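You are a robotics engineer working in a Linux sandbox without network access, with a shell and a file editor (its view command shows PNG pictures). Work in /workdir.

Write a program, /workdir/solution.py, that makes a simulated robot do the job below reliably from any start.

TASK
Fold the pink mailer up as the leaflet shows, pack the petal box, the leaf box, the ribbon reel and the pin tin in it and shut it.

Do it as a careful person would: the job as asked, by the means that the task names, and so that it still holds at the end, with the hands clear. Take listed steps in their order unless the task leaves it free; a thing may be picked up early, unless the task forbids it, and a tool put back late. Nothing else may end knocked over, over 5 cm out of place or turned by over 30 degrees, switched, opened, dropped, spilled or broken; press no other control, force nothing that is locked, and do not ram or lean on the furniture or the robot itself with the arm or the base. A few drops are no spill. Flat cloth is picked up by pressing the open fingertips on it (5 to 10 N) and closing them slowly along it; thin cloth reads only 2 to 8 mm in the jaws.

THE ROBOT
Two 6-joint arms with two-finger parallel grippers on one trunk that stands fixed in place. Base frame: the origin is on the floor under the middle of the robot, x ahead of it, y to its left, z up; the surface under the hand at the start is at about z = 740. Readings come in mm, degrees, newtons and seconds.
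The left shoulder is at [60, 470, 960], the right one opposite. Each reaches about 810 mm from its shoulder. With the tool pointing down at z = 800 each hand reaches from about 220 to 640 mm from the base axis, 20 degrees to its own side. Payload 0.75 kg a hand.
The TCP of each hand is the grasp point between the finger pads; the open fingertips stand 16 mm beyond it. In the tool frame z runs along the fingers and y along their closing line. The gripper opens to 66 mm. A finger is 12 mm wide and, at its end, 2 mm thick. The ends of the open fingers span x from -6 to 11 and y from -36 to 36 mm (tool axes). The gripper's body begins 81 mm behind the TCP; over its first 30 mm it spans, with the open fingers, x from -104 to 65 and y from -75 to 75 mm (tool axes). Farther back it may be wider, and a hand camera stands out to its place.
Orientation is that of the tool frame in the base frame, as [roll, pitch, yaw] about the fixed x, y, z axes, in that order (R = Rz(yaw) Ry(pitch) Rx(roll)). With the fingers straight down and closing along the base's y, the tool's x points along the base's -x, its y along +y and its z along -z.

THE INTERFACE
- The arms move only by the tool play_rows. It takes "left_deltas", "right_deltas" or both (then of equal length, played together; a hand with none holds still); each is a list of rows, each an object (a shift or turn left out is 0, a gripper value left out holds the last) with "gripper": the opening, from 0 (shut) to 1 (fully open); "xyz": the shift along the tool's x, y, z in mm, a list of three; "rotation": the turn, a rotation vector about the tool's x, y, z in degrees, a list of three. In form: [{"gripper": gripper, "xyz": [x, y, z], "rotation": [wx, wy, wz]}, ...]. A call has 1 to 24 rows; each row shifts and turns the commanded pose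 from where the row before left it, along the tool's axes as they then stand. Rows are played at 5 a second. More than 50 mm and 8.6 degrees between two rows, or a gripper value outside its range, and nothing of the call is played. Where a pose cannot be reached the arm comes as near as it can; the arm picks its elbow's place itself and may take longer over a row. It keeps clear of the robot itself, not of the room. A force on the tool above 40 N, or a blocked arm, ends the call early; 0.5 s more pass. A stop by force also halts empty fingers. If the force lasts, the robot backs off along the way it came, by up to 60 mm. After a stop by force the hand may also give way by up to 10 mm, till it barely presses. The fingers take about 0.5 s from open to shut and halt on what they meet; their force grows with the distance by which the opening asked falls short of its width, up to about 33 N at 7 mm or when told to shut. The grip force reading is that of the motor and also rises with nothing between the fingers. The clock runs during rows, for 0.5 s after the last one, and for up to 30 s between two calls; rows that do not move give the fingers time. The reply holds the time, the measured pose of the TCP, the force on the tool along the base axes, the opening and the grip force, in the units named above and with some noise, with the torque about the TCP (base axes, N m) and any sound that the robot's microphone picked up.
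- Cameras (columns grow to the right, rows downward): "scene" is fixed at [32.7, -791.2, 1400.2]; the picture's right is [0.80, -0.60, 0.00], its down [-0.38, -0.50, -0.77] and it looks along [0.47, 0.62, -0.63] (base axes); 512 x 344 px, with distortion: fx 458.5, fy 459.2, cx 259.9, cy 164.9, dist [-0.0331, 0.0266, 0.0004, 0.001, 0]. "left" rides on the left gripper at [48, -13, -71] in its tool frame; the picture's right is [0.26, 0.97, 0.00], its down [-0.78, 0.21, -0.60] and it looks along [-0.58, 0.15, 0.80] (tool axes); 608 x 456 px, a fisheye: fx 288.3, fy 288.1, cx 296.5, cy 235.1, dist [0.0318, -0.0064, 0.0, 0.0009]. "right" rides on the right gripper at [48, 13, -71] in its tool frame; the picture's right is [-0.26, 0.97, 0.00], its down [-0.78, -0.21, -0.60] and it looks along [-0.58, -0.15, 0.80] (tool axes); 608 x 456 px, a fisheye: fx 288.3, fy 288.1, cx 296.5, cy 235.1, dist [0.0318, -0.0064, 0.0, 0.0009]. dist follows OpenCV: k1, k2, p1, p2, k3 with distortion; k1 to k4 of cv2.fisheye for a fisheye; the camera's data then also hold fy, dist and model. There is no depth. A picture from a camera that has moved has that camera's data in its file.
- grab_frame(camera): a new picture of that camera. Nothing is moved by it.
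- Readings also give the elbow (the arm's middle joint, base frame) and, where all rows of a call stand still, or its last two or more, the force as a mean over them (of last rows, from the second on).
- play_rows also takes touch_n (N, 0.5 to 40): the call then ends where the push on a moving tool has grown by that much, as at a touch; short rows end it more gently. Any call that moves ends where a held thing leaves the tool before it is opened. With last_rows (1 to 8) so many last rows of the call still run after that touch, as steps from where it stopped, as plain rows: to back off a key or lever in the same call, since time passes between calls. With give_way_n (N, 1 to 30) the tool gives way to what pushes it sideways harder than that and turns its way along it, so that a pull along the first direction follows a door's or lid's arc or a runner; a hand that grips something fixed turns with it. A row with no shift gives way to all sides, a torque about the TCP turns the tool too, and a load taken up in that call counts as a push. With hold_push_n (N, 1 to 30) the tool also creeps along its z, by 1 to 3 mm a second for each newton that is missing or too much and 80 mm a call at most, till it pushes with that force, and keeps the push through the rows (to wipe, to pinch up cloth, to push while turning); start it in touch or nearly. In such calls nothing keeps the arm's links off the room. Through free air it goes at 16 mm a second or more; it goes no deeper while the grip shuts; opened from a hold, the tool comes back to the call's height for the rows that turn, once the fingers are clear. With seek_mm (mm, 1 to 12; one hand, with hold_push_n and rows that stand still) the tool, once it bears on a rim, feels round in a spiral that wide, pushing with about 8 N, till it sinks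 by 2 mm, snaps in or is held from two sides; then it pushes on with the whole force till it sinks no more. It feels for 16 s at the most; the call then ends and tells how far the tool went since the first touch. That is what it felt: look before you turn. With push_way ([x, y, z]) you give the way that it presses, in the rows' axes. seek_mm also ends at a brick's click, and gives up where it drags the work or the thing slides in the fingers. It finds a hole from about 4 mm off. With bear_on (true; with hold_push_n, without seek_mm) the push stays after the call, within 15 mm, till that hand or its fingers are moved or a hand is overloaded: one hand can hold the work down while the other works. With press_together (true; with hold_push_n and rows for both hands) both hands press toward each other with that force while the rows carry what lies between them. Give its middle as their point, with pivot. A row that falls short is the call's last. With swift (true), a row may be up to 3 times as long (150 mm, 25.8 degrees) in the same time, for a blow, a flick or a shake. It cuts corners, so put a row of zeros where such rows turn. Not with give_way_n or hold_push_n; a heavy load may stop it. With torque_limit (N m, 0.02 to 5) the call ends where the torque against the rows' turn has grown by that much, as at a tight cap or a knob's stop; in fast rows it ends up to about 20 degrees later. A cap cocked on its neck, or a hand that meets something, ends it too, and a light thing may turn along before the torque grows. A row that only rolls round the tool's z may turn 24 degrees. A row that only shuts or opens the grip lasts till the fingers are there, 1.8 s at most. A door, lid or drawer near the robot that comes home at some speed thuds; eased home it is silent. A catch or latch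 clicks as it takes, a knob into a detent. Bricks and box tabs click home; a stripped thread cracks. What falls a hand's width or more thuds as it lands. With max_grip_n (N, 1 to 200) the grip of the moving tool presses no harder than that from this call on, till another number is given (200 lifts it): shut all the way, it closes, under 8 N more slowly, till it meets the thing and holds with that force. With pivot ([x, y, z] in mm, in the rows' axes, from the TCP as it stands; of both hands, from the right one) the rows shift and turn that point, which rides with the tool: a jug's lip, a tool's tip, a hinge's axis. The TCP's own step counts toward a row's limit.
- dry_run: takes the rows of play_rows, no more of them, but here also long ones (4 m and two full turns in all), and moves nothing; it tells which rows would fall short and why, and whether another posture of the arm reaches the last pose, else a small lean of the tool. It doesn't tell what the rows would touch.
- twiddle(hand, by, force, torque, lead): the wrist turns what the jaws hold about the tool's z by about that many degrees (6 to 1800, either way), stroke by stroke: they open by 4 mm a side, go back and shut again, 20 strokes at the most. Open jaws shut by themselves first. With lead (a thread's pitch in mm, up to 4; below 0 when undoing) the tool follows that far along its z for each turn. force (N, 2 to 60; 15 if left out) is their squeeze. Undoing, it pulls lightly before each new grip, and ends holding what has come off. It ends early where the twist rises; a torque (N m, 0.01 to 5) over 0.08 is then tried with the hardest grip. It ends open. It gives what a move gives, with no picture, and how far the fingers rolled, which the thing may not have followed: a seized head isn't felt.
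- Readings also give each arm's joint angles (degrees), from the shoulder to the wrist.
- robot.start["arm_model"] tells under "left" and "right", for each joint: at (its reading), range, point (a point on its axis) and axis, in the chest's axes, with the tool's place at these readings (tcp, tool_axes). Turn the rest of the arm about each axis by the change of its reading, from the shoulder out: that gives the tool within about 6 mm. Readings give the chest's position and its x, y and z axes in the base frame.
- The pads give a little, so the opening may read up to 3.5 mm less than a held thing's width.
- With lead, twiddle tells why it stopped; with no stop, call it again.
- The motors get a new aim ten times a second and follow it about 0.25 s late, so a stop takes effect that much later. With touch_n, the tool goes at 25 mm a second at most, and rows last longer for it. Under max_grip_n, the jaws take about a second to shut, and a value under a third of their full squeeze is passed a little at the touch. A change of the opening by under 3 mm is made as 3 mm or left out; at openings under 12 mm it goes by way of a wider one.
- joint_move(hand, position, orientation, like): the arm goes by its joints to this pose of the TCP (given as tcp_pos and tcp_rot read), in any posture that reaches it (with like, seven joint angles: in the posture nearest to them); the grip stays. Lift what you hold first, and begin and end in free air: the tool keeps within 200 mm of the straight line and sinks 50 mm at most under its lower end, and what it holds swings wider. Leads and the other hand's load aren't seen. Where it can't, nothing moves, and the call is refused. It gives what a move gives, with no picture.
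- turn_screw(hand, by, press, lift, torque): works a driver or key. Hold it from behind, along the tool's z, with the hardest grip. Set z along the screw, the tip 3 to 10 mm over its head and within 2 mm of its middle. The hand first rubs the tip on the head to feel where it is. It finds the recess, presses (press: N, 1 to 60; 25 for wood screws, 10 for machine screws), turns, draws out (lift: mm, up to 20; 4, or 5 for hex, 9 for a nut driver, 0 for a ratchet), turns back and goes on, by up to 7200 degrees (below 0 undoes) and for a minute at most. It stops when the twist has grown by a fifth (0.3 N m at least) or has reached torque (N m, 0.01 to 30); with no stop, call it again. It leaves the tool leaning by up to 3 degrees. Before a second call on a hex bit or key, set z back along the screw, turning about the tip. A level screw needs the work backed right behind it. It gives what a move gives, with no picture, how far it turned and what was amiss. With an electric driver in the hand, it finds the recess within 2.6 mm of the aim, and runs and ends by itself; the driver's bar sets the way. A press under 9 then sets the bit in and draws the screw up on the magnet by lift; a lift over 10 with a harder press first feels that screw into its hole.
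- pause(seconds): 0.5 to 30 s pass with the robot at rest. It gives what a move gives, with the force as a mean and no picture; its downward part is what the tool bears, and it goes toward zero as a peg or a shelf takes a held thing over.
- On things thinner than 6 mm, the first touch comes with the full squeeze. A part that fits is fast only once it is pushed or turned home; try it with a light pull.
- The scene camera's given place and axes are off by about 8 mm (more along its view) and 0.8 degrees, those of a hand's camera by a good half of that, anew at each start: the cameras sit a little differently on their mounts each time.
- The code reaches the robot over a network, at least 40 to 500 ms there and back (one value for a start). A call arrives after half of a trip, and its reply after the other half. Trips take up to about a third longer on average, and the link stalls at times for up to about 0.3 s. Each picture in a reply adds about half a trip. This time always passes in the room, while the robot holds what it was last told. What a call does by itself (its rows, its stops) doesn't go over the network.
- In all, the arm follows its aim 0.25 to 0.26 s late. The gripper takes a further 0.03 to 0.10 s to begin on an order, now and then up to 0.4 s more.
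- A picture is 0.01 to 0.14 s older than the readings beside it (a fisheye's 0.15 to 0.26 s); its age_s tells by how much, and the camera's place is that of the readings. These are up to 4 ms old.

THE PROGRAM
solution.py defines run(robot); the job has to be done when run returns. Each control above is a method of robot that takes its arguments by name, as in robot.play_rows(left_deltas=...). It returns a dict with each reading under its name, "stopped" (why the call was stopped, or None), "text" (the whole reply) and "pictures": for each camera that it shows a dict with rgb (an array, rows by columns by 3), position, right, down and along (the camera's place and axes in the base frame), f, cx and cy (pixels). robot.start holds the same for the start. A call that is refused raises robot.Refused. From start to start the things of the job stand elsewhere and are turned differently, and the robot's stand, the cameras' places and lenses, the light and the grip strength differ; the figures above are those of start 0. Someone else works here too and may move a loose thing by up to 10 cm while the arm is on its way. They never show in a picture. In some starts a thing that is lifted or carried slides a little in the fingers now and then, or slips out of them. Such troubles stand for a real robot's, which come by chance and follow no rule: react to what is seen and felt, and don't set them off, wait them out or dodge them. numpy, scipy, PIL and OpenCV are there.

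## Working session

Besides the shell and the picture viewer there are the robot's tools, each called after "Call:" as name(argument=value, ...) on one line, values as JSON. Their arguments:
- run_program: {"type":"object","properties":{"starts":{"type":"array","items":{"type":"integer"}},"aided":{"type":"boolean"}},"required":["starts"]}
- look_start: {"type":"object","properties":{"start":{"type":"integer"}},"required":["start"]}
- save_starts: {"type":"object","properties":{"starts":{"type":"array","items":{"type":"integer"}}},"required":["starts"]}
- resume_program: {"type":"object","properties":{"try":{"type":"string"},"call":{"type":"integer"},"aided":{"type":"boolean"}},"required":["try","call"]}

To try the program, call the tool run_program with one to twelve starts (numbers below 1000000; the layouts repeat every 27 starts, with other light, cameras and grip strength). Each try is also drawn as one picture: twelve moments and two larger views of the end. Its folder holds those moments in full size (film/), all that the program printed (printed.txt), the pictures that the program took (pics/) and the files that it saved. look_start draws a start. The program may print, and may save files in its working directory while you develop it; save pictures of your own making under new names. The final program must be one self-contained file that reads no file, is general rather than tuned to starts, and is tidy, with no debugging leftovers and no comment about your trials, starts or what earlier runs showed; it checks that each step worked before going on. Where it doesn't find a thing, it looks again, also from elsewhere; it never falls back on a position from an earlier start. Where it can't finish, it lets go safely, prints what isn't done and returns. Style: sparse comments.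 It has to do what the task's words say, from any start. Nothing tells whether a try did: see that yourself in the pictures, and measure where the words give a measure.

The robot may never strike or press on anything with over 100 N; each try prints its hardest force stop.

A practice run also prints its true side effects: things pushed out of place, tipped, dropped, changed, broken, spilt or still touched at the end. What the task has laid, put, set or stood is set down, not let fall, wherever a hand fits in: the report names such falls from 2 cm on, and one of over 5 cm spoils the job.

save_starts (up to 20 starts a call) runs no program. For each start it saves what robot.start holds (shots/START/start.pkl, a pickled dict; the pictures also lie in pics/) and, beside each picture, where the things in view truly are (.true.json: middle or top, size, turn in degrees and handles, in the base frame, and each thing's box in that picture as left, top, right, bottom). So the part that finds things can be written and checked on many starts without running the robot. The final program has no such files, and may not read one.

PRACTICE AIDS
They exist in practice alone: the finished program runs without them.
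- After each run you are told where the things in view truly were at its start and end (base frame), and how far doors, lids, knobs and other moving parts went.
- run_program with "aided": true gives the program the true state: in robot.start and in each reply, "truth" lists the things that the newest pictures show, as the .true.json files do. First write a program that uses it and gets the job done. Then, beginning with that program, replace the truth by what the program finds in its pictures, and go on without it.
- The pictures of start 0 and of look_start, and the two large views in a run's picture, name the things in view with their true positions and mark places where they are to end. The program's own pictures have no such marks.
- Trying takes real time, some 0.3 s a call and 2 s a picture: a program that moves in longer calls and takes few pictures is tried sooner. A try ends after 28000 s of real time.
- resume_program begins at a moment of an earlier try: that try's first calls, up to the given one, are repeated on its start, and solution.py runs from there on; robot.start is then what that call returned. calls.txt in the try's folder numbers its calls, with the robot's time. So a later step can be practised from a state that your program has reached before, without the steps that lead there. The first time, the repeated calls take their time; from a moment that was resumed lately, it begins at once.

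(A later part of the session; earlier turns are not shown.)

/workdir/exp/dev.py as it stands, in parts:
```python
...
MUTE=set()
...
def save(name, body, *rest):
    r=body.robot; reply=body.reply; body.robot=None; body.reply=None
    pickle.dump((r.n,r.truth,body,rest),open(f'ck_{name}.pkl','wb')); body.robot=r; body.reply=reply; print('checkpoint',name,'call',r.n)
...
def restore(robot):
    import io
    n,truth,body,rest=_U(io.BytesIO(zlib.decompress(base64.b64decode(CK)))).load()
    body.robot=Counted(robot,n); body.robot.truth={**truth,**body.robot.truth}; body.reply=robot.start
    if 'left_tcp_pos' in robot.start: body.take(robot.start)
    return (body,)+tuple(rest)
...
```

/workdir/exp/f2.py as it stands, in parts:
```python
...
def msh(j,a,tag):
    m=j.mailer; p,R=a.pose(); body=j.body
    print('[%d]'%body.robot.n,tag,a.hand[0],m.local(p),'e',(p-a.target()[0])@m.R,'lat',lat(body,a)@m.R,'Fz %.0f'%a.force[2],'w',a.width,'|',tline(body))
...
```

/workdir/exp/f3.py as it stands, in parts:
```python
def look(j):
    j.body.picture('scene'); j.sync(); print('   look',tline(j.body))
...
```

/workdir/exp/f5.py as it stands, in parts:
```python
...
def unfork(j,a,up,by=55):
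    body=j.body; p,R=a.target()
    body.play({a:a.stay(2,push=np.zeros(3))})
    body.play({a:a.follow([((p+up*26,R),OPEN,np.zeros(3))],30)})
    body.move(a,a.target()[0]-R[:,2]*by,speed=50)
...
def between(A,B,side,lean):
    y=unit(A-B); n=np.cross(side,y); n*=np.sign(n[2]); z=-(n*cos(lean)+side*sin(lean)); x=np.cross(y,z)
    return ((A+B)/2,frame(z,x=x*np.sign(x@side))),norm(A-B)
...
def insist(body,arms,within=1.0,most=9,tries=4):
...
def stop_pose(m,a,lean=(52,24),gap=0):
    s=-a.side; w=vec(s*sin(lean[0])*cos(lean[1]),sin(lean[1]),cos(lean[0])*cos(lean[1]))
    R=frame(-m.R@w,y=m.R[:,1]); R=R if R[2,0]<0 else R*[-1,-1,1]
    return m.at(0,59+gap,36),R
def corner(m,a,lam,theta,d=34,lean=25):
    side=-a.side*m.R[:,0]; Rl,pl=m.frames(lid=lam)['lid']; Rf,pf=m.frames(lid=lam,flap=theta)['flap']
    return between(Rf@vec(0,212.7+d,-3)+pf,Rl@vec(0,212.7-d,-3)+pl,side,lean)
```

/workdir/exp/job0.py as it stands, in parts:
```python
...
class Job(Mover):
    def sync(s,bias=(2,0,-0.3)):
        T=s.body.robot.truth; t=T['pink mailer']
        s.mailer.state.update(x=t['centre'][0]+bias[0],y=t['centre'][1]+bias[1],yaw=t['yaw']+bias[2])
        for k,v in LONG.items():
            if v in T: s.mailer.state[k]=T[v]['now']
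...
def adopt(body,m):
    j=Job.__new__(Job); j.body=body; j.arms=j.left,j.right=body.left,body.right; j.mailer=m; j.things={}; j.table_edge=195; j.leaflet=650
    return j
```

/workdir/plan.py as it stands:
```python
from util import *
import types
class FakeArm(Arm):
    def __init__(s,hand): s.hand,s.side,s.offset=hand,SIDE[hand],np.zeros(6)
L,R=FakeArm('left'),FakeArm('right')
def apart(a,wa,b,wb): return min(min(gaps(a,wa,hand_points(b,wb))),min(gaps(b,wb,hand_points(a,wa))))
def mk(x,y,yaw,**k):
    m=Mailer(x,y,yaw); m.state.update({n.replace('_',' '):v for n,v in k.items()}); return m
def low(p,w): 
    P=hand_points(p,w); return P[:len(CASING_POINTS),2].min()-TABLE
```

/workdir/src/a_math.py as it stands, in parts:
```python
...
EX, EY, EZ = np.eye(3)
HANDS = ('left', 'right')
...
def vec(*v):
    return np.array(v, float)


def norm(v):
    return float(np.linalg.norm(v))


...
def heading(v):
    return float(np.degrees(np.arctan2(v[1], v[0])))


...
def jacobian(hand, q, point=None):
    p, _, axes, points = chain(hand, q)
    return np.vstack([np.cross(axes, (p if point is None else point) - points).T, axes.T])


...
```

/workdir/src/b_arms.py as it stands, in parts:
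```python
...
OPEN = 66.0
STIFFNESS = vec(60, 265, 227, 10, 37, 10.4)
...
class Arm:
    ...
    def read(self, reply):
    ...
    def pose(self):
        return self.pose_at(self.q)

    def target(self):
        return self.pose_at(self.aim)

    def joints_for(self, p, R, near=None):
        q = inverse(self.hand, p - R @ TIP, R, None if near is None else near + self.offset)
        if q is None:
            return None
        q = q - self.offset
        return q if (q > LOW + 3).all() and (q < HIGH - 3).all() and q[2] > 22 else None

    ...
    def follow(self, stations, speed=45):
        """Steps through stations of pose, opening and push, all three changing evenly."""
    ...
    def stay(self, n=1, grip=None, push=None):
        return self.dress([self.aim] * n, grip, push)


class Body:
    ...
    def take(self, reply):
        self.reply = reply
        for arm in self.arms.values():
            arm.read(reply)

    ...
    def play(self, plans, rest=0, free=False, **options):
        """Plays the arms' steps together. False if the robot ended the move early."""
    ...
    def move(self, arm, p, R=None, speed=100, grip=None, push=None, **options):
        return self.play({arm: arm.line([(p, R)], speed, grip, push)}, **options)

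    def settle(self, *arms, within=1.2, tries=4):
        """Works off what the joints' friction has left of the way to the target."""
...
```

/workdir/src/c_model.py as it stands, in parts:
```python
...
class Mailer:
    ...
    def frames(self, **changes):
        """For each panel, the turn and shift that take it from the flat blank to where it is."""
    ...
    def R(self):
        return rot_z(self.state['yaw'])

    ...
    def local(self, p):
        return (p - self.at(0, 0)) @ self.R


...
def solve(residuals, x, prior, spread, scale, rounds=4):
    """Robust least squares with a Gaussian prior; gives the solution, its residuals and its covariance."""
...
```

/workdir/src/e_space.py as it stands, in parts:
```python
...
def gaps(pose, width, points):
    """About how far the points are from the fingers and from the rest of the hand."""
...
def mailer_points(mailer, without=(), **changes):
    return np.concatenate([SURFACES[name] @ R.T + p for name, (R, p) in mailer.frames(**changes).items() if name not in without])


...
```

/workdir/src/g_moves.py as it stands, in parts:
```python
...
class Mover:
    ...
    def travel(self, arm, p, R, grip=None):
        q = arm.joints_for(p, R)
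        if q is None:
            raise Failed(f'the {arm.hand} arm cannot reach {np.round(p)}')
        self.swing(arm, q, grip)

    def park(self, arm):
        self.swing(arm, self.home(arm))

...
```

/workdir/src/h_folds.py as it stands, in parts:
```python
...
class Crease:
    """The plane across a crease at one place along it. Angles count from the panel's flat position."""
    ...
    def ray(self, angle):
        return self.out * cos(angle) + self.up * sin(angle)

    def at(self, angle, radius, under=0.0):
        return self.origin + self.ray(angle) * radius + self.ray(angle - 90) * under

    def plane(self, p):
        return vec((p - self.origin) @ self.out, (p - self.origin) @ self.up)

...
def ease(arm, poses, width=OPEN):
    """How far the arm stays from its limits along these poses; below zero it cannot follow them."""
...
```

View /workdir/start0/pics/000_scene.png

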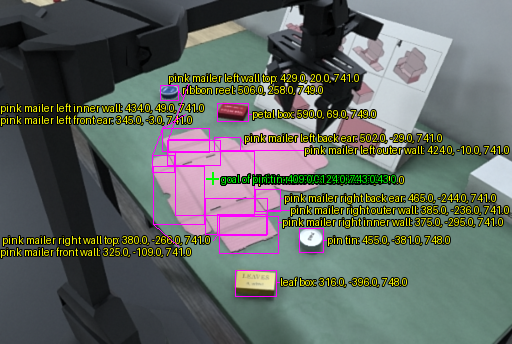

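```bash
cd /workdir && cat > exp/e32.py <<'EOF'
def run(robot):
    body,m=restore(robot); L,R=body.left,body.right; j=adopt(body,m); j.sync(); MUTE.update(('Rfe','Rbe','Ro','Rt','Ri','Lfe','Lbe','Lo','Lt','Li','Lw','Rw'))
    a=L; side=-m.R[:,0]; k=Crease(m,'flap',0); c=Crease(m,'lid',0); d=34
    Rt=between(k.at(107,d,1.4),k.at(180,d,-1.4),side,25)[0][1]; y=Rt[:,1]*np.sign(Rt[:,1]@k.up)
    def P(t):
        A=k.at(t,d,1.4); w=np.interp(t,(60,107),(56,50))
        return (A-y*w/2,Rt),w
    (p,_),w=P(-25); j.travel(a,p-Rt[:,2]*45,Rt,w); body.move(a,p-Rt[:,2]*20,free=True); body.settle(a)
    body.play({a:a.follow([(*P(t),k.ray(t+90)*np.interp(t,(0,90),(1,5))) for t in (-25,0,20,40,60,80,95,107,118)],40)},rest=2); msh(j,a,'folded')
    body.play({a:a.follow([(*P(t),np.zeros(3)) for t in (90,70,50,35)],40)},rest=1); msh(j,a,'relaxed')
    body.move(a,a.target()[0]-Rt[:,2]*45); j.park(a)
    unfork(j,R,c.ray(115)); msh(j,a,'R off'); look(j)
    p,Rs=stop_pose(m,R,(52,24),12); j.travel(R,p-Rs[:,2]*30,Rs,0); body.move(R,p,free=True); body.settle(R); body.move(R,*stop_pose(m,R,(52,24),0),speed=25); msh(j,R,'stop'); j.sync()
    save('r3',body,m)
    l0,t0=m.state['lid'],m.state['flap']; c=Crease(m,'lid',0)
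    (p,Rt),w=corner(m,a,l0,t0); j.travel(a,p-Rt[:,2]*50,Rt,OPEN); body.move(a,p-Rt[:,2]*15,free=True); body.settle(a); msh(j,a,'over')
    for lam,th in ((l0,t0),(l0+12,80),(l0+22,95),(42,108),(50,114),(57,114),(63,114),(68,112),(72,108)):
        body.play({a:a.follow([(*corner(m,a,lam,th),a.push)],30)},rest=1); insist(body,[L,R],tries=2); msh(j,a,'%d %d'%(lam,th)); print('       R',m.local(R.pose()[0]),L.push@m.R,R.push@m.R)
    p,Rt=a.target(); y=Rt[:,1]*np.sign(Rt[:,1]@m.R[:,1]); B=p+y*a.grip/2; s=norm(c.plane(B)); print('rear',s,heading(c.plane(B)))
    for t,psi,w in ((75,26,50),(80,15,55),(86,5,55),(92,0,55)):
        B=c.at(t,s,1.8); pose,w=between(B+c.ray(psi+90)*w,B,side,25)
        body.play({a:a.follow([(pose,w,-EZ*4)],25),R:R.stay(2,push=np.zeros(3))},rest=1); msh(j,a,t)
    body.play({a:a.stay(4,push=-12*EZ)}); msh(j,a,'press'); body.take(body.robot.pause(seconds=20))
    body.play({a:a.stay(3,push=np.zeros(3))})
    for z in (8,40): body.move(a,a.target()[0]+EZ*z,speed=30,rest=3); msh(j,a,'up')
    body.move(R,R.target()[0]-Rs[:,2]*50); j.park(R)
    body.take(body.robot.pause(seconds=30)); msh(j,a,'later'); j.park(a); MUTE.clear(); look(j)
EOF
python3 build.py exp/lib.py exp/job0.py exp/f1.py exp/f2.py exp/f3.py exp/f4.py exp/f5.py exp/e32.py runs/046_start17/ck_r1.pkl
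```

```text
(no output)
```

Call:
resume_program(try="046_start17", call=379, aided=true)

```text
start 17: the program crashed; ended at 872 s after 15 calls; force stops 0; side effects: none; picture: runs/048_start17/film.png
truly, at the start (base frame, mm): pink mailer middle [313.0, 48.0, 741.0], turned -88.0 degrees; petal box middle [377.0, 341.0, 749.0], turned -130.0 degrees; pink mailer inside top [317.0, 48.0, 743.0], turned -88.0 degrees; leaf box middle [284.0, -254.0, 748.0], turned -111.0 degrees; ribbon reel middle [543.0, 245.0, 749.0], turned -92.0 degrees; pin tin middle [466.0, -199.0, 748.0], turned -123.0 degrees; pink mailer left inner wall middle [307.0, 222.0, 741.0], turned to 0.0 degrees (shut 90.0, open 0.0); pink mailer left wall top middle [308.0, 193.0, 741.0], turned to 0.0 degrees (shut 90.0, open 0.0); pink mailer left outer wall middle [309.0, 163.0, 741.0], turned to -0.0 degrees (shut 90.0, open 0.0); pink mailer left back ear middle [389.0, 160.0, 741.0], turned to 0.0 degrees (shut 90.0, open 0.0); pink mailer right wall top middle [318.0, -96.0, 741.0], turned to 0.0 degrees (shut 90.0, open 0.0); pink mailer right inner wall middle [319.0, -126.0, 741.0], turned to 0.0 degrees (shut 90.0, open 0.0); pink mailer right front ear middle [237.0, -63.0, 741.0], turned to -0.0 degrees (shut 90.0, open 0.0); pink mailer right outer wall middle [317.0, -67.0, 741.0], turned to -0.0 degrees (shut 90.0, open 0.0); pink mailer left front ear middle [230.0, 154.0, 741.0], turned to -0.0 degrees (shut 90.0, open 0.0); pink mailer left lid wing middle [471.0, 150.0, 741.0], turned to 0.0 degrees (shut 90.0, open 0.0)
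truly, at the end (base frame, mm): pink mailer middle [373.0, 28.0, 741.0], turned -97.0 degrees; petal box middle [377.0, 341.0, 749.0], turned -130.0 degrees; pink mailer inside top [377.0, 28.0, 743.0], turned -97.0 degrees; leaf box middle [330.0, -400.0, 748.0], turned -111.0 degrees; ribbon reel middle [543.0, 245.0, 749.0], turned -92.0 degrees; pink mailer back wall middle [427.0, 21.0, 768.0], turned to 90.8 degrees (shut 90.0, open 0.0); pink mailer lid middle [421.0, 22.0, 847.0], turned to 5.7 degrees (shut 90.0, open 0.0); pink mailer right back ear middle [393.0, -60.0, 766.0], turned to 89.5 degrees (shut 90.0, open 0.0); pink mailer right lid wing middle [393.0, -47.0, 846.0], turned to 103.4 degrees (shut 90.0, open 0.0); pink mailer right inner wall middle [363.0, -53.0, 769.0], turned to 92.1 degrees (shut 90.0, open 0.0); pink mailer right wall top middle [362.0, -56.0, 795.0], turned to 87.1 degrees (shut 90.0, open 0.0); pink mailer right outer wall middle [362.0, -60.0, 768.0], turned to 89.5 degrees (shut 90.0, open 0.0); pink mailer right front ear middle [332.0, -52.0, 767.0], turned to 89.5 degrees (shut 90.0, open 0.0); pink mailer left lid wing middle [411.0, 97.0, 846.0], turned to 102.0 degrees (shut 90.0, open 0.0); pink mailer front wall middle [319.0, 35.0, 768.0], turned to 90.1 degrees (shut 90.0, open 0.0); pink mailer left inner wall middle [383.0, 109.0, 770.0], turned to 99.3 degrees (shut 90.0, open 0.0)
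truly, parts that move: pink mailer left inner wall turns from 90 (shut) to 0 (open) degrees: 0 at the start, 0 to 99.4 on the way, 99.3 at the end; pink mailer left wall top turns from 90 (shut) to 0 (open) degrees: 0 at the start, 0 to 79.8 on the way, 79.8 at the end; pink mailer left outer wall turns from 90 (shut) to 0 (open) degrees: -0 at the start, -0 to 89.6 on the way, 89.6 at the end; pink mailer left back ear turns from 90 (shut) to 0 (open) degrees: 0 at the start, 0 to 89.8 on the way, 89.8 at the end; pink mailer right wall top turns from 90 (shut) to 0 (open) degrees: 0 at the start, 0 to 87.2 on the way, 87.1 at the end; pink mailer right inner wall turns from 90 (shut) to 0 (open) degrees: 0 at the start, 0 to 92.1 on the way, 92.1 at the end; pink mailer right front ear turns from 90 (shut) to 0 (open) degrees: -0 at the start, -0 to 89.5 on the way, 89.5 at the end; pink mailer right outer wall turns from 90 (shut) to 0 (open) degrees: -0 at the start, -0 to 89.5 on the way, 89.5 at the end
[382] folded l [ -3.2  15.  119.6] e [-3.2  4.7  2.1] lat [ -1.1 -10.9   1.3] Fz 8 w 51.0 | M382,11,742 -95 t1 B=90.8 L=30.4 T=117.2
[383] relaxed l [  0.3   4.2 156.7] e [ 0.3 -0.9 -4.7] lat [-2.8 -0.5 -1.1] Fz -3 w 56.6 | M382,10,741 -95 t0 B=91.1 L=27.8 T=61.6
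[388] R off l [-358.3  -75.6  210.1] e [0.  2.6 0.1] lat [ 1.8  3.1 -0.1] Fz 2 w 56.6 | M371,16,741 -100 t0 F=90.1 B=91.0 L=7.0 T=61.4
   look M371,16,741 -100 t0 F=90.1 B=91.0 L=7.0 T=61.4
[394] stop r [ 1.1 59.1 34.3] e [ 1.1  0.1 -1.7] lat [-3.2  7.8 -1.7] Fz -4 w 0.0 | M373,28,741 -97 t0 B=90.8 L=5.7
checkpoint r3 call 394
Traceback (most recent call last):
  File "solution.py", line 1390, in run
    (p,Rt),w=corner(m,a,l0,t0); j.travel(a,p-Rt[:,2]*50,Rt,OPEN); body.move(a,p-Rt[:,2]*15,free=True); body.settle(a); msh(j,a,'over')
                                ~~~~~~~~^^^^^^^^^^^^^^^^^^^^^^^^
  File "solution.py", line 848, in travel
    raise Failed(f'the {arm.hand} arm cannot reach {np.round(p)}')
<run_path>.Failed: the left arm cannot reach [443.  41. 917.]
```

```bash
cd /workdir && cat >> exp/f5.py <<'EOF'
def vee(m,a,lam,theta,d=34,lean=25,x=0,most=26):
    side=-a.side*m.R[:,0]; c=Crease(m,'lid',x); Rf,pf=m.frames(lid=lam,flap=theta)['flap']
    A=Rf@vec(x,212.7+d,-1.6)+pf; tilt=np.clip(lam+theta/2-90,0,most); y=c.ray(tilt-90); n=c.ray(lam-90)
    w=(c.at(lam,0,1.6)-A)@n/(y@n); w=float(np.clip(w,44 if lam<35 else 20,OPEN))
    return between(A,A+y*w,side,lean)
EOF
cat > exp/e33.py <<'EOF'
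def run(robot):
    body,m=restore(robot); L,R=body.left,body.right; j=adopt(body,m); j.sync(); MUTE.update(('Rfe','Rbe','Ro','Rt','Ri','Lfe','Lbe','Lo','Lt','Li','Lw','Rw'))
    a=L; side=-m.R[:,0]; Rs=R.target()[1]
    l0,t0=m.state['lid'],m.state['flap']; c=Crease(m,'lid',0)
    (p,Rt),w=vee(m,a,l0,t0); j.travel(a,p+EZ*40,Rt,w); body.move(a,p+EZ*12,free=True); body.settle(a); msh(j,a,'over')
    for lam,th in ((l0,t0),(20,72),(32,90),(42,108),(50,114),(57,114),(63,114),(68,112),(72,108)):
        body.play({a:a.follow([(*vee(m,a,lam,th),a.push)],30)},rest=1); insist(body,[L,R],tries=2); msh(j,a,'%d %d'%(lam,th)); print('       R',m.local(R.pose()[0]),L.push@m.R,R.push@m.R)
    p,Rt=a.target(); y=Rt[:,1]*np.sign(Rt[:,1]@m.R[:,1]); B=p+y*a.grip/2; s=norm(c.plane(B)); print('rear',s,heading(c.plane(B)))
    for t,psi,w in ((75,22,60),(80,15,60),(86,5,60),(92,0,60)):
        B=c.at(t,s,1.8); pose,w=between(B+c.ray(psi+90)*w,B,side,25)
        body.play({a:a.follow([(pose,w,-EZ*4)],25),R:R.stay(2,push=np.zeros(3))},rest=1); msh(j,a,t)
    body.play({a:a.stay(4,push=-12*EZ)}); msh(j,a,'press'); body.take(body.robot.pause(seconds=20))
    body.play({a:a.stay(3,push=np.zeros(3))})
    for z in (8,40): body.move(a,a.target()[0]+EZ*z,speed=30,rest=3); msh(j,a,'up')
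    body.move(R,R.target()[0]-Rs[:,2]*50); j.park(R)
    body.take(body.robot.pause(seconds=30)); msh(j,a,'later'); j.park(a); MUTE.clear(); look(j)
EOF
cat > t1.py <<'EOF'
from plan import *
exec(open('exp/f5.py').read())
for X,Y,yaw in ((345,0,-90),(373,28,-97)):
  m=mk(X,Y,yaw,front=90,back=91,lid=25,flap=75,left_wing=103,right_wing=103,**{s+'_'+k:90 for s in HANDS for k in ('outer','top','inner','front_ear','back_ear')})
  for l,t in ((6,61),(20,72),(32,90),(42,108),(50,114),(57,114),(63,114),(68,112),(72,108)):
    P,w=vee(m,L,l,t); print(l,t,m.local(P[0]),round(w),round(ease(L,[P],w)),np.round(gaps(P,w,mailer_points(m,lid=l,flap=t))))
EOF
python3 t1.py; python3 build.py exp/lib.py exp/job0.py exp/f1.py exp/f2.py exp/f3.py exp/f4.py exp/f5.py exp/e33.py runs/048_start17/ck_r3.pkl
```

```text
6 61 [ -0.   31.8 173.4] 44 31 [ 0. 50.]
20 72 [  0.    3.8 152.8] 44 33 [ 1. 50.]
32 90 [ -0.  -11.2 125.8] 44 31 [ 1. 47.]
42 108 [  0.  -15.1 104.9] 43 21 [ 1. 38.]
50 114 [ -0.  -19.8  94.2] 40 10 [ 1. 37.]
57 114 [ -0.  -24.1  85. ] 40 5 [ 1. 37.]
63 114 [ -0.  -25.4  75.9] 42 4 [ 1. 36.]
68 112 [ -0.  -25.6  68.2] 45 3 [ 1. 35.]
72 108 [  0.  -26.1  62.2] 50 2 [ 0. 35.]
6 61 [ -0.   31.8 173.4] 44 30 [ 0. 50.]
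20 72 [  0.    3.8 152.8] 44 33 [ 1. 50.]
32 90 [  0.  -11.2 125.8] 44 33 [ 1. 47.]
42 108 [ -0.  -15.1 104.9] 43 24 [ 1. 38.]
50 114 [ -0.  -19.8  94.2] 40 9 [ 1. 37.]
57 114 [  0.  -24.1  85. ] 40 -1 [ 1. 37.]
63 114 [ -0.  -25.4  75.9] 42 -4 [ 1. 36.]
68 112 [ -0.  -25.6  68.2] 45 -5 [ 1. 35.]
72 108 [ -0.  -26.1  62.2] 50 -6 [ 0. 35.]
```

```bash
cd /workdir && sed -i 's/(68,112),(72,108))/(67,113),(70,110))/' exp/e33.py && python3 build.py exp/lib.py exp/job0.py exp/f1.py exp/f2.py exp/f3.py exp/f4.py exp/f5.py exp/e33.py runs/048_start17/ck_r3.pkl
```

```text
(no output)
```

Call:
resume_program(try="048_start17", call=394, aided=true)

```text
start 17: the program ran to its end; ended at 999 s after 47 calls; force stops 0; side effects: none; picture: runs/049_start17/film.png
truly, at the start (base frame, mm): pink mailer middle [313.0, 48.0, 741.0], turned -88.0 degrees; petal box middle [377.0, 341.0, 749.0], turned -130.0 degrees; pink mailer inside top [317.0, 48.0, 743.0], turned -88.0 degrees; leaf box middle [284.0, -254.0, 748.0], turned -111.0 degrees; ribbon reel middle [543.0, 245.0, 749.0], turned -92.0 degrees; pin tin middle [466.0, -199.0, 748.0], turned -123.0 degrees; pink mailer left inner wall middle [307.0, 222.0, 741.0], turned to 0.0 degrees (shut 90.0, open 0.0); pink mailer left wall top middle [308.0, 193.0, 741.0], turned to 0.0 degrees (shut 90.0, open 0.0); pink mailer left outer wall middle [309.0, 163.0, 741.0], turned to -0.0 degrees (shut 90.0, open 0.0); pink mailer left back ear middle [389.0, 160.0, 741.0], turned to 0.0 degrees (shut 90.0, open 0.0); pink mailer right wall top middle [318.0, -96.0, 741.0], turned to 0.0 degrees (shut 90.0, open 0.0); pink mailer right inner wall middle [319.0, -126.0, 741.0], turned to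 0.0 degrees (shut 90.0, open 0.0); pink mailer right front ear middle [237.0, -63.0, 741.0], turned to -0.0 degrees (shut 90.0, open 0.0); pink mailer right outer wall middle [317.0, -67.0, 741.0], turned to -0.0 degrees (shut 90.0, open 0.0); pink mailer left front ear middle [230.0, 154.0, 741.0], turned to -0.0 degrees (shut 90.0, open 0.0); pink mailer left lid wing middle [471.0, 150.0, 741.0], turned to 0.0 degrees (shut 90.0, open 0.0)
truly, at the end (base frame, mm): pink mailer middle [322.0, 207.0, 741.0], turned -49.0 degrees; petal box middle [377.0, 341.0, 749.0], turned -130.0 degrees; pink mailer inside top [325.0, 210.0, 743.0], turned -49.0 degrees; leaf box middle [330.0, -400.0, 748.0], turned -111.0 degrees; ribbon reel middle [543.0, 245.0, 749.0], turned -92.0 degrees; pink mailer left lid wing middle [284.0, 271.0, 834.0], turned to 101.5 degrees (shut 90.0, open 0.0); pink mailer tuck flap middle [308.0, 195.0, 888.0], turned to 62.9 degrees (shut 90.0, open 0.0); pink mailer lid middle [344.0, 227.0, 841.0], turned to 28.0 degrees (shut 90.0, open 0.0); pink mailer left wall top middle [266.0, 271.0, 795.0], turned to 80.1 degrees (shut 90.0, open 0.0); pink mailer left outer wall middle [264.0, 274.0, 768.0], turned to 89.5 degrees (shut 90.0, open 0.0); pink mailer left inner wall middle [268.0, 268.0, 770.0], turned to 99.0 degrees (shut 90.0, open 0.0); pink mailer back wall middle [363.0, 243.0, 768.0], turned to 89.8 degrees (shut 90.0, open 0.0); pink mailer right lid wing middle [379.0, 160.0, 834.0], turned to 102.8 degrees (shut 90.0, open 0.0); pink mailer front wall middle [280.0, 171.0, 768.0], turned to 89.1 degrees (shut 90.0, open 0.0); pink mailer right wall top middle [378.0, 143.0, 795.0], turned to 86.6 degrees (shut 90.0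, open 0.0); pink mailer right inner wall middle [375.0, 145.0, 769.0], turned to 92.6 degrees (shut 90.0, open 0.0)
truly, parts that move: pink mailer left inner wall turns from 90 (shut) to 0 (open) degrees: 0 at the start, 0 to 99.3 on the way, 99 at the end; pink mailer left wall top turns from 90 (shut) to 0 (open) degrees: 0 at the start, 0 to 80.1 on the way, 80.1 at the end; pink mailer left outer wall turns from 90 (shut) to 0 (open) degrees: -0 at the start, -0 to 89.6 on the way, 89.5 at the end; pink mailer left back ear turns from 90 (shut) to 0 (open) degrees: 0 at the start, 0 to 0 on the way, 0 at the end; pink mailer right wall top turns from 90 (shut) to 0 (open) degrees: 0 at the start, 0 to 87.1 on the way, 86.6 at the end; pink mailer right inner wall turns from 90 (shut) to 0 (open) degrees: 0 at the start, 0 to 92.6 on the way, 92.6 at the end; pink mailer right front ear turns from 90 (shut) to 0 (open) degrees: -0 at the start, -0 to -0 on the way, -0 at the end; pink mailer right outer wall turns from 90 (shut) to 0 (open) degrees: -0 at the start, -0 to 90.5 on the way, 89.5 at the end
9 T=81.9
       R [15.5 58.2 36.2] [ 1.5 -0.2 -2.7] [-0.2 -0.1 -0.2]
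[412] 42 108 l [ 18.4 -34.3 108.7] e [ 18.4 -19.6   3.6] lat [2.3 2.9 1.3] Fz -0 w 42.7 | M360,16,741 -102 t0 F=90.1 B=91.4 L=46.3 T=93.7
       R [ 9.2 46.  37.7] [ 4.5 -1.4 -1.1] [-1.1 -1.9 -0.7]
[415] 50 114 l [ 31.  -66.7  93.1] e [ 31.  -47.3  -1.4] lat [ 1.6 -0.8  0.6] Fz 1 w 39.2 | M330,20,741 -83 t0 F=90.1 B=91.4 L=57.4 T=105.6
       R [-11.3  15.5  47.3] [ 6.1 -6.  -2.7] [-5.7 -7.   0.2]
[418] 57 114 l [ 31.9 -63.5  88.5] e [ 31.9 -39.7   3.2] lat [-1.5 -3.4 -2.2] Fz 0 w 39.1 | M329,44,742 -79 t0 F=90.1 B=91.4 L=59.3 T=110.0
       R [-11.2  19.1  50.1] [ 7.2 -4.4 -1.3] [-5.7 -7.   0.2]
[421] 63 114 l [ 29.1 -62.9  74. ] e [ 29.1 -37.8  -2.2] lat [-0.4 -2.2 -1.2] Fz 1 w 42.1 | M332,62,742 -82 t0 F=89.5 B=91.4 L=69.0 T=108.7
       R [-6.8 25.3 47.1] [ 6.6 -4.7 -0.6] [-5.6 -7.1 -0.3]
[424] 67 113 l [ 30.4 -61.4  71.6] e [ 30.4 -36.3   1.6] lat [-0.4 -1.1 -0.7] Fz 4 w 44.4 | M318,86,751 -71 t5 F=89.9 B=89.7 L=74.7 T=111.7
       R [-3.6 26.7 45.9] [ 6.5 -3.5 -0.2] [-6.  -6.7  0.4]
[427] 70 110 l [ 20.  -47.1  66. ] e [ 20.  -21.3   0.5] lat [-2.7  0.7 -1.1] Fz 5 w 47.6 | M326,115,749 -67 t8 F=87.0 B=89.7 L=67.9 T=104.3
       R [-12.3  10.   49.1] [ 5.6 -4.2 -1.6] [-6.3 -6.4  0.2]
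rear 62.36847089509584 68.52997348939914
[428] 75 l [  8.5 -33.5  67.3] e [8.5 0.5 7.7] lat [ 5.1 -0.   2.5] Fz 8 w 59.4 | M333,120,741 -71 t0 F=88.5 B=89.3 L=65.7 T=102.7
[429] 80 l [  2.9 -34.1  63.1] e [2.9 2.3 5.4] lat [2.8 0.1 1.4] Fz 9 w 59.4 | M334,125,742 -72 t0 F=88.2 B=89.3 L=64.4 T=103.4
[430] 86 l [  0.1 -34.8  57.4] e [0.1 3.5 1. ] lat [ 0.8 -1.2  0.2] Fz 7 w 59.5 | M335,127,742 -73 t0 F=87.8 B=89.3 L=62.4 T=104.8
[431] 92 l [ -1.  -35.8  54.4] e [-1.   2.8  1.9] lat [ 1.2 -3.2  0.5] Fz 7 w 59.6 | M336,128,741 -74 t0 F=87.7 B=89.3 L=62.2 T=105.8
[432] press l [ -4.9 -36.3  49.2] e [-4.9  2.3 -3.4] lat [ 4.8 -0.5  1.9] Fz 11 w 59.6 | M339,129,741 -77 t0 F=87.4 B=89.0 L=63.6 T=107.9
[435] up l [ -1.1 -37.7  58.9] e [-1.1  1.  -1.6] lat [-0.6  0.7 -0.3] Fz -4 w 59.8 | M335,124,746 -78 t4 F=88.1 B=89.1 L=62.2 T=105.7
[436] up l [ -2.4 -37.4  96.9] e [-2.4  1.2 -3.7] lat [-1.1  0.7 -0.5] Fz -6 w 59.9 | M328,114,766 -83 t19 F=88.0 B=89.2 L=58.1 T=96.2
[439] later l [ -0.8 -34.8 103.5] e [-0.8  3.8  3. ] lat [1.1 1.7 0.5] Fz -1 w 60.1 | M327,111,770 -82 t22 F=88.1 B=89.7 L=54.9 T=92.0
   look M322,207,741 -49 t0 F=89.1 B=89.8 L=28.0 T=62.9 Lfe=89.5 Lo=89.5 Lt=80.1 Li=99.0 Lw=101.5 Rt=86.6 Rw=102.8
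```

```bash
cd /workdir && cat >> exp/f5.py <<'EOF'
def compliance(a):
    J=jacobian(a.hand,a.aim,a.target()[0])[:3]; return J@(J/STIFFNESS).T/1000
def insist(body,arms,within=1.5,most=7,tries=4,gain=0.7):
    for _ in range(tries):
        plans={}
        for a in arms:
            e=a.target()[0]-a.pose()[0]
            if norm(e)>within:
                f=a.push+gain*np.linalg.solve(compliance(a)+0.3*np.eye(3),e); plans[a]=a.stay(2,push=f*min(1,most/norm(f)))
        if not plans: break
        body.play(plans)
EOF
cat > t1.py <<'EOF'
from plan import *
exec(open('exp/f5.py').read())
m=mk(373,28,-97,front=90,back=91,lid=25,flap=75,left_wing=103,right_wing=103,**{s+'_'+k:90 for s in HANDS for k in ('outer','top','inner','front_ear','back_ear')})
for a,P in ((L,vee(m,L,42,108)[0]),(L,vee(m,L,63,114)[0]),(R,stop_pose(m,R))):
    a.aim=a.joints_for(*P); print(a.aim); print(m.R.T@compliance(a)@m.R)
EOF
python3 t1.py; head -8 runs/049_start17/printed.txt; python3 build.py exp/lib.py exp/job0.py exp/f1.py exp/f2.py exp/f3.py exp/f4.py exp/f5.py exp/e33.py runs/048_start17/ck_r3.pkl
```

```text
[ 50.8  28.3  92.9  21.6  38.3 -62.4]
[[ 3.7 -2.3  1.1]
 [-2.3  4.4  0.6]
 [ 1.1  0.6  1.8]]
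[ 58.4  26.4 108.3 -19.6   9.9 -26.5]
[[ 3.2 -1.7  1.2]
 [-1.7  3.2  0.7]
 [ 1.2  0.7  1.9]]
[ 36.7  60.9  59.9  64.7  62.4 -92.5]
[[ 3.4  2.1 -2.2]
 [ 2.1  6.   0.3]
 [-2.2  0.3  4. ]]
[400] over l [  0.   33.8 184.6] e [ 0.   0.9 -0.9] lat [2.1 1.6 0.9] Fz 2 w 43.5 | M373,29,741 -98 t0 F=90.1 B=90.7 L=5.7 T=61.4
[403] 5 61 l [ -0.2  31.  171.6] e [-0.2 -2.  -1.9] lat [-2.1 -3.1 -0.8] Fz 2 w 43.5 | M373,28,741 -98 t0 F=90.1 B=90.7 L=8.5 T=66.3
       R [14.7 58.6 36.1] [ 1.  -0.3 -0.7] [-0.2  0.6  0.2]
[406] 20 72 l [  4.    0.8 154.4] e [ 4.  -3.5  1.5] lat [2.6 4.5 1.1] Fz -2 w 43.5 | M375,31,741 -100 t0 F=90.1 B=90.7 L=22.8 T=70.2
       R [15.1 58.5 36.3] [ 1.2  0.5 -0.2] [ 0.2  0.5 -0.2]
[409] 32 90 l [  3.  -16.4 127.8] e [ 3.  -5.7  1.8] lat [ 0.2 -1.2  0.1] Fz 1 w 43.8 | M375,30,741 -103 t0 F=90.1 B=90.8 L=35.9 T=81.9
       R [15.5 58.2 36.2] [ 1.5 -0.2 -2.7] [-0.2 -0.1 -0.2]
[412] 42 108 l [ 18.4 -34.3 108.7] e [ 18.4 -19.6   3.6] lat [2.3 2.9 1.3] Fz -0 w 42.7 | M360,16,741 -102 t0 F=90.1 B=91.4 L=46.3 T=93.7
```

Call:
resume_program(try="048_start17", call=394, aided=true)

```text
start 17: the program ran to its end; ended at 989 s after 43 calls; force stops 0; side effects: none; picture: runs/050_start17/film.png
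truly, at the start (base frame, mm): pink mailer middle [313.0, 48.0, 741.0], turned -88.0 degrees; petal box middle [377.0, 341.0, 749.0], turned -130.0 degrees; pink mailer inside top [317.0, 48.0, 743.0], turned -88.0 degrees; leaf box middle [284.0, -254.0, 748.0], turned -111.0 degrees; ribbon reel middle [543.0, 245.0, 749.0], turned -92.0 degrees; pin tin middle [466.0, -199.0, 748.0], turned -123.0 degrees; pink mailer left inner wall middle [307.0, 222.0, 741.0], turned to 0.0 degrees (shut 90.0, open 0.0); pink mailer left wall top middle [308.0, 193.0, 741.0], turned to 0.0 degrees (shut 90.0, open 0.0); pink mailer left outer wall middle [309.0, 163.0, 741.0], turned to -0.0 degrees (shut 90.0, open 0.0); pink mailer left back ear middle [389.0, 160.0, 741.0], turned to 0.0 degrees (shut 90.0, open 0.0); pink mailer right wall top middle [318.0, -96.0, 741.0], turned to 0.0 degrees (shut 90.0, open 0.0); pink mailer right inner wall middle [319.0, -126.0, 741.0], turned to 0.0 degrees (shut 90.0, open 0.0); pink mailer right front ear middle [237.0, -63.0, 741.0], turned to -0.0 degrees (shut 90.0, open 0.0); pink mailer right outer wall middle [317.0, -67.0, 741.0], turned to -0.0 degrees (shut 90.0, open 0.0); pink mailer left front ear middle [230.0, 154.0, 741.0], turned to -0.0 degrees (shut 90.0, open 0.0); pink mailer left lid wing middle [471.0, 150.0, 741.0], turned to 0.0 degrees (shut 90.0, open 0.0)
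truly, at the end (base frame, mm): pink mailer middle [368.0, 26.0, 741.0], turned -103.0 degrees; petal box middle [377.0, 341.0, 749.0], turned -130.0 degrees; pink mailer inside top [372.0, 25.0, 743.0], turned -103.0 degrees; leaf box middle [330.0, -400.0, 748.0], turned -111.0 degrees; ribbon reel middle [543.0, 245.0, 749.0], turned -92.0 degrees; pink mailer left wall top middle [388.0, 109.0, 795.0], turned to 79.8 degrees (shut 90.0, open 0.0); pink mailer left outer wall middle [389.0, 112.0, 768.0], turned to 89.6 degrees (shut 90.0, open 0.0); pink mailer left inner wall middle [387.0, 105.0, 770.0], turned to 99.3 degrees (shut 90.0, open 0.0); pink mailer left lid wing middle [386.0, 97.0, 773.0], turned to 101.9 degrees (shut 90.0, open 0.0); pink mailer right wall top middle [349.0, -57.0, 795.0], turned to 87.1 degrees (shut 90.0, open 0.0); pink mailer right outer wall middle [348.0, -60.0, 768.0], turned to 89.5 degrees (shut 90.0, open 0.0); pink mailer right back ear middle [378.0, -64.0, 766.0], turned to 89.5 degrees (shut 90.0, open 0.0); pink mailer right inner wall middle [349.0, -53.0, 769.0], turned to 92.1 degrees (shut 90.0, open 0.0); pink mailer right lid wing middle [352.0, -45.0, 773.0], turned to 103.3 degrees (shut 90.0, open 0.0); pink mailer front wall middle [315.0, 39.0, 768.0], turned to 89.4 degrees (shut 90.0, open 0.0); pink mailer tuck flap middle [318.0, 38.0, 767.0], turned to 88.0 degrees (shut 90.0, open 0.0)
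truly, parts that move: pink mailer left inner wall turns from 90 (shut) to 0 (open) degrees: 0 at the start, 0 to 99.3 on the way, 99.3 at the end; pink mailer left wall top turns from 90 (shut) to 0 (open) degrees: 0 at the start, 0 to 79.8 on the way, 79.8 at the end; pink mailer left outer wall turns from 90 (shut) to 0 (open) degrees: -0 at the start, -0 to 89.6 on the way, 89.6 at the end; pink mailer left back ear turns from 90 (shut) to 0 (open) degrees: 0 at the start, 0 to 0 on the way, 0 at the end; pink mailer right wall top turns from 90 (shut) to 0 (open) degrees: 0 at the start, 0 to 87.1 on the way, 87.1 at the end; pink mailer right inner wall turns from 90 (shut) to 0 (open) degrees: 0 at the start, 0 to 92.1 on the way, 92.1 at the end; pink mailer right front ear turns from 90 (shut) to 0 (open) degrees: -0 at the start, -0 to -0 on the way, -0 at the end; pink mailer right outer wall turns from 90 (shut) to 0 (open) degrees: -0 at the start, -0 to 89.5 on the way, 89.5 at the end
,29,741 -98 t0 F=90.1 B=90.7 L=37.2 T=85.8
       R [15.4 57.1 36.7] [ 0.2  0.7 -0.8] [0. 0. 0.]
[408] 42 108 l [  0.6 -18.  104.5] e [ 0.6 -3.3 -0.6] lat [ 1.9 -1.7  0.7] Fz -0 w 43.8 | M375,29,741 -101 t0 F=90.1 B=90.7 L=47.4 T=100.7
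       R [15.6 58.2 37.3] [-0.1  1.5 -1.1] [0. 0. 0.]
[411] 50 114 l [  0.3 -19.   95.6] e [0.3 0.5 1.1] lat [1.9 0.4 1. ] Fz -0 w 38.8 | M377,28,741 -102 t0 F=90.1 B=90.8 L=53.5 T=109.9
       R [15.4 60.1 36.9] [-0.1  1.5 -1.1] [-1.2  0.2 -1.2]
[414] 57 114 l [ -0.5 -23.8  85.8] e [-0.5  0.   0.5] lat [2.8 1.1 1.8] Fz -1 w 38.6 | M378,28,741 -103 t0 F=90.1 B=91.0 L=60.6 T=109.1
       R [15.7 59.9 35.5] [ 0.1  1.4 -1.7] [-0.9 -0.4 -1.2]
[417] 63 114 l [  1.3 -27.1  75.6] e [ 1.3 -2.  -0.6] lat [ 2.3 -0.6  0.8] Fz 2 w 40.0 | M376,27,741 -103 t0 F=90.1 B=91.1 L=67.9 T=108.1
       R [16.4 58.6 36.9] [-0.3  1.8 -1.6] [-0.9 -0.4 -1.2]
[420] 67 113 l [  0.4 -27.1  67.9] e [ 0.4 -2.  -2.1] lat [ 3.1 -0.9  1.1] Fz 4 w 43.7 | M377,27,741 -103 t0 F=90.1 B=91.2 L=73.2 T=103.8
       R [15.7 59.9 36.9] [-0.3  2.8 -1.3] [-2.3  0.1 -2.5]
[423] 70 110 l [ -1.9 -26.7  63.2] e [-1.9 -0.9 -2.3] lat [-0.4 -3.1 -1.7] Fz 3 w 47.5 | M377,28,741 -104 t0 F=90.0 B=91.2 L=76.1 T=100.4
       R [15.3 59.8 36.5] [ 0.2  3.2 -0.5] [-2.5 -0.1 -2.9]
rear 62.36847089509584 68.52997348939914
[424] 75 l [ -4.8 -32.1  57. ] e [-4.8  1.8 -2.6] lat [-0.   1.1  0.4] Fz 4 w 60.6 | M370,31,741 -103 t0 F=89.6 B=91.2 L=79.3 T=98.4
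[425] 80 l [ -4.2 -38.2  54.3] e [-4.2 -1.9 -3.5] lat [-1.  -1.6 -0.9] Fz 4 w 60.3 | M366,30,741 -103 t0 F=89.5 B=91.1 L=85.8 T=93.5
[426] 86 l [ -3.7 -38.9  53.7] e [-3.7 -0.6 -2.7] lat [-1.9 -3.4 -1.1] Fz 6 w 60.2 | M366,30,741 -103 t0 F=89.4 B=91.0 L=91.5 T=88.0
[427] 92 l [ -1.7 -37.1  56. ] e [-1.7  1.5  3.5] lat [-1.3 -3.5 -0.5] Fz 11 w 60.1 | M367,28,741 -103 t0 F=89.4 B=91.0 L=91.5 T=88.0
[428] press l [ -2.3 -37.1  55.6] e [-2.3  1.5  3. ] lat [ 3.5 -1.8  1.5] Fz 18 w 59.9 | M367,28,741 -103 t0 F=89.4 B=91.0 L=91.5 T=88.0
[431] up l [  0.  -36.3  59. ] e [ 0.   2.3 -1.5] lat [1.  2.6 0.4] Fz -4 w 60.3 | M368,26,741 -103 t0 F=89.4 B=91.0 L=91.5 T=88.0
[432] up l [ -0.5 -37.8  97.6] e [-0.5  0.8 -3. ] lat [-0.1  1.9 -0.1] Fz -3 w 60.3 | M368,26,741 -103 t0 F=89.4 B=91.0 L=91.5 T=88.0
[435] later l [  0.  -34.6 104. ] e [0.  4.  3.4] lat [-0.1  1.3 -0.1] Fz -1 w 60.3 | M368,26,741 -103 t0 F=89.4 B=91.0 L=91.5 T=88.0
   look M368,26,741 -103 t0 F=89.4 T=88.0 Lo=89.6 Lt=79.8 Li=99.3 Lw=101.9 Rbe=89.5 Ro=89.5 Rt=87.1 Ri=92.1 Rw=103.3
```

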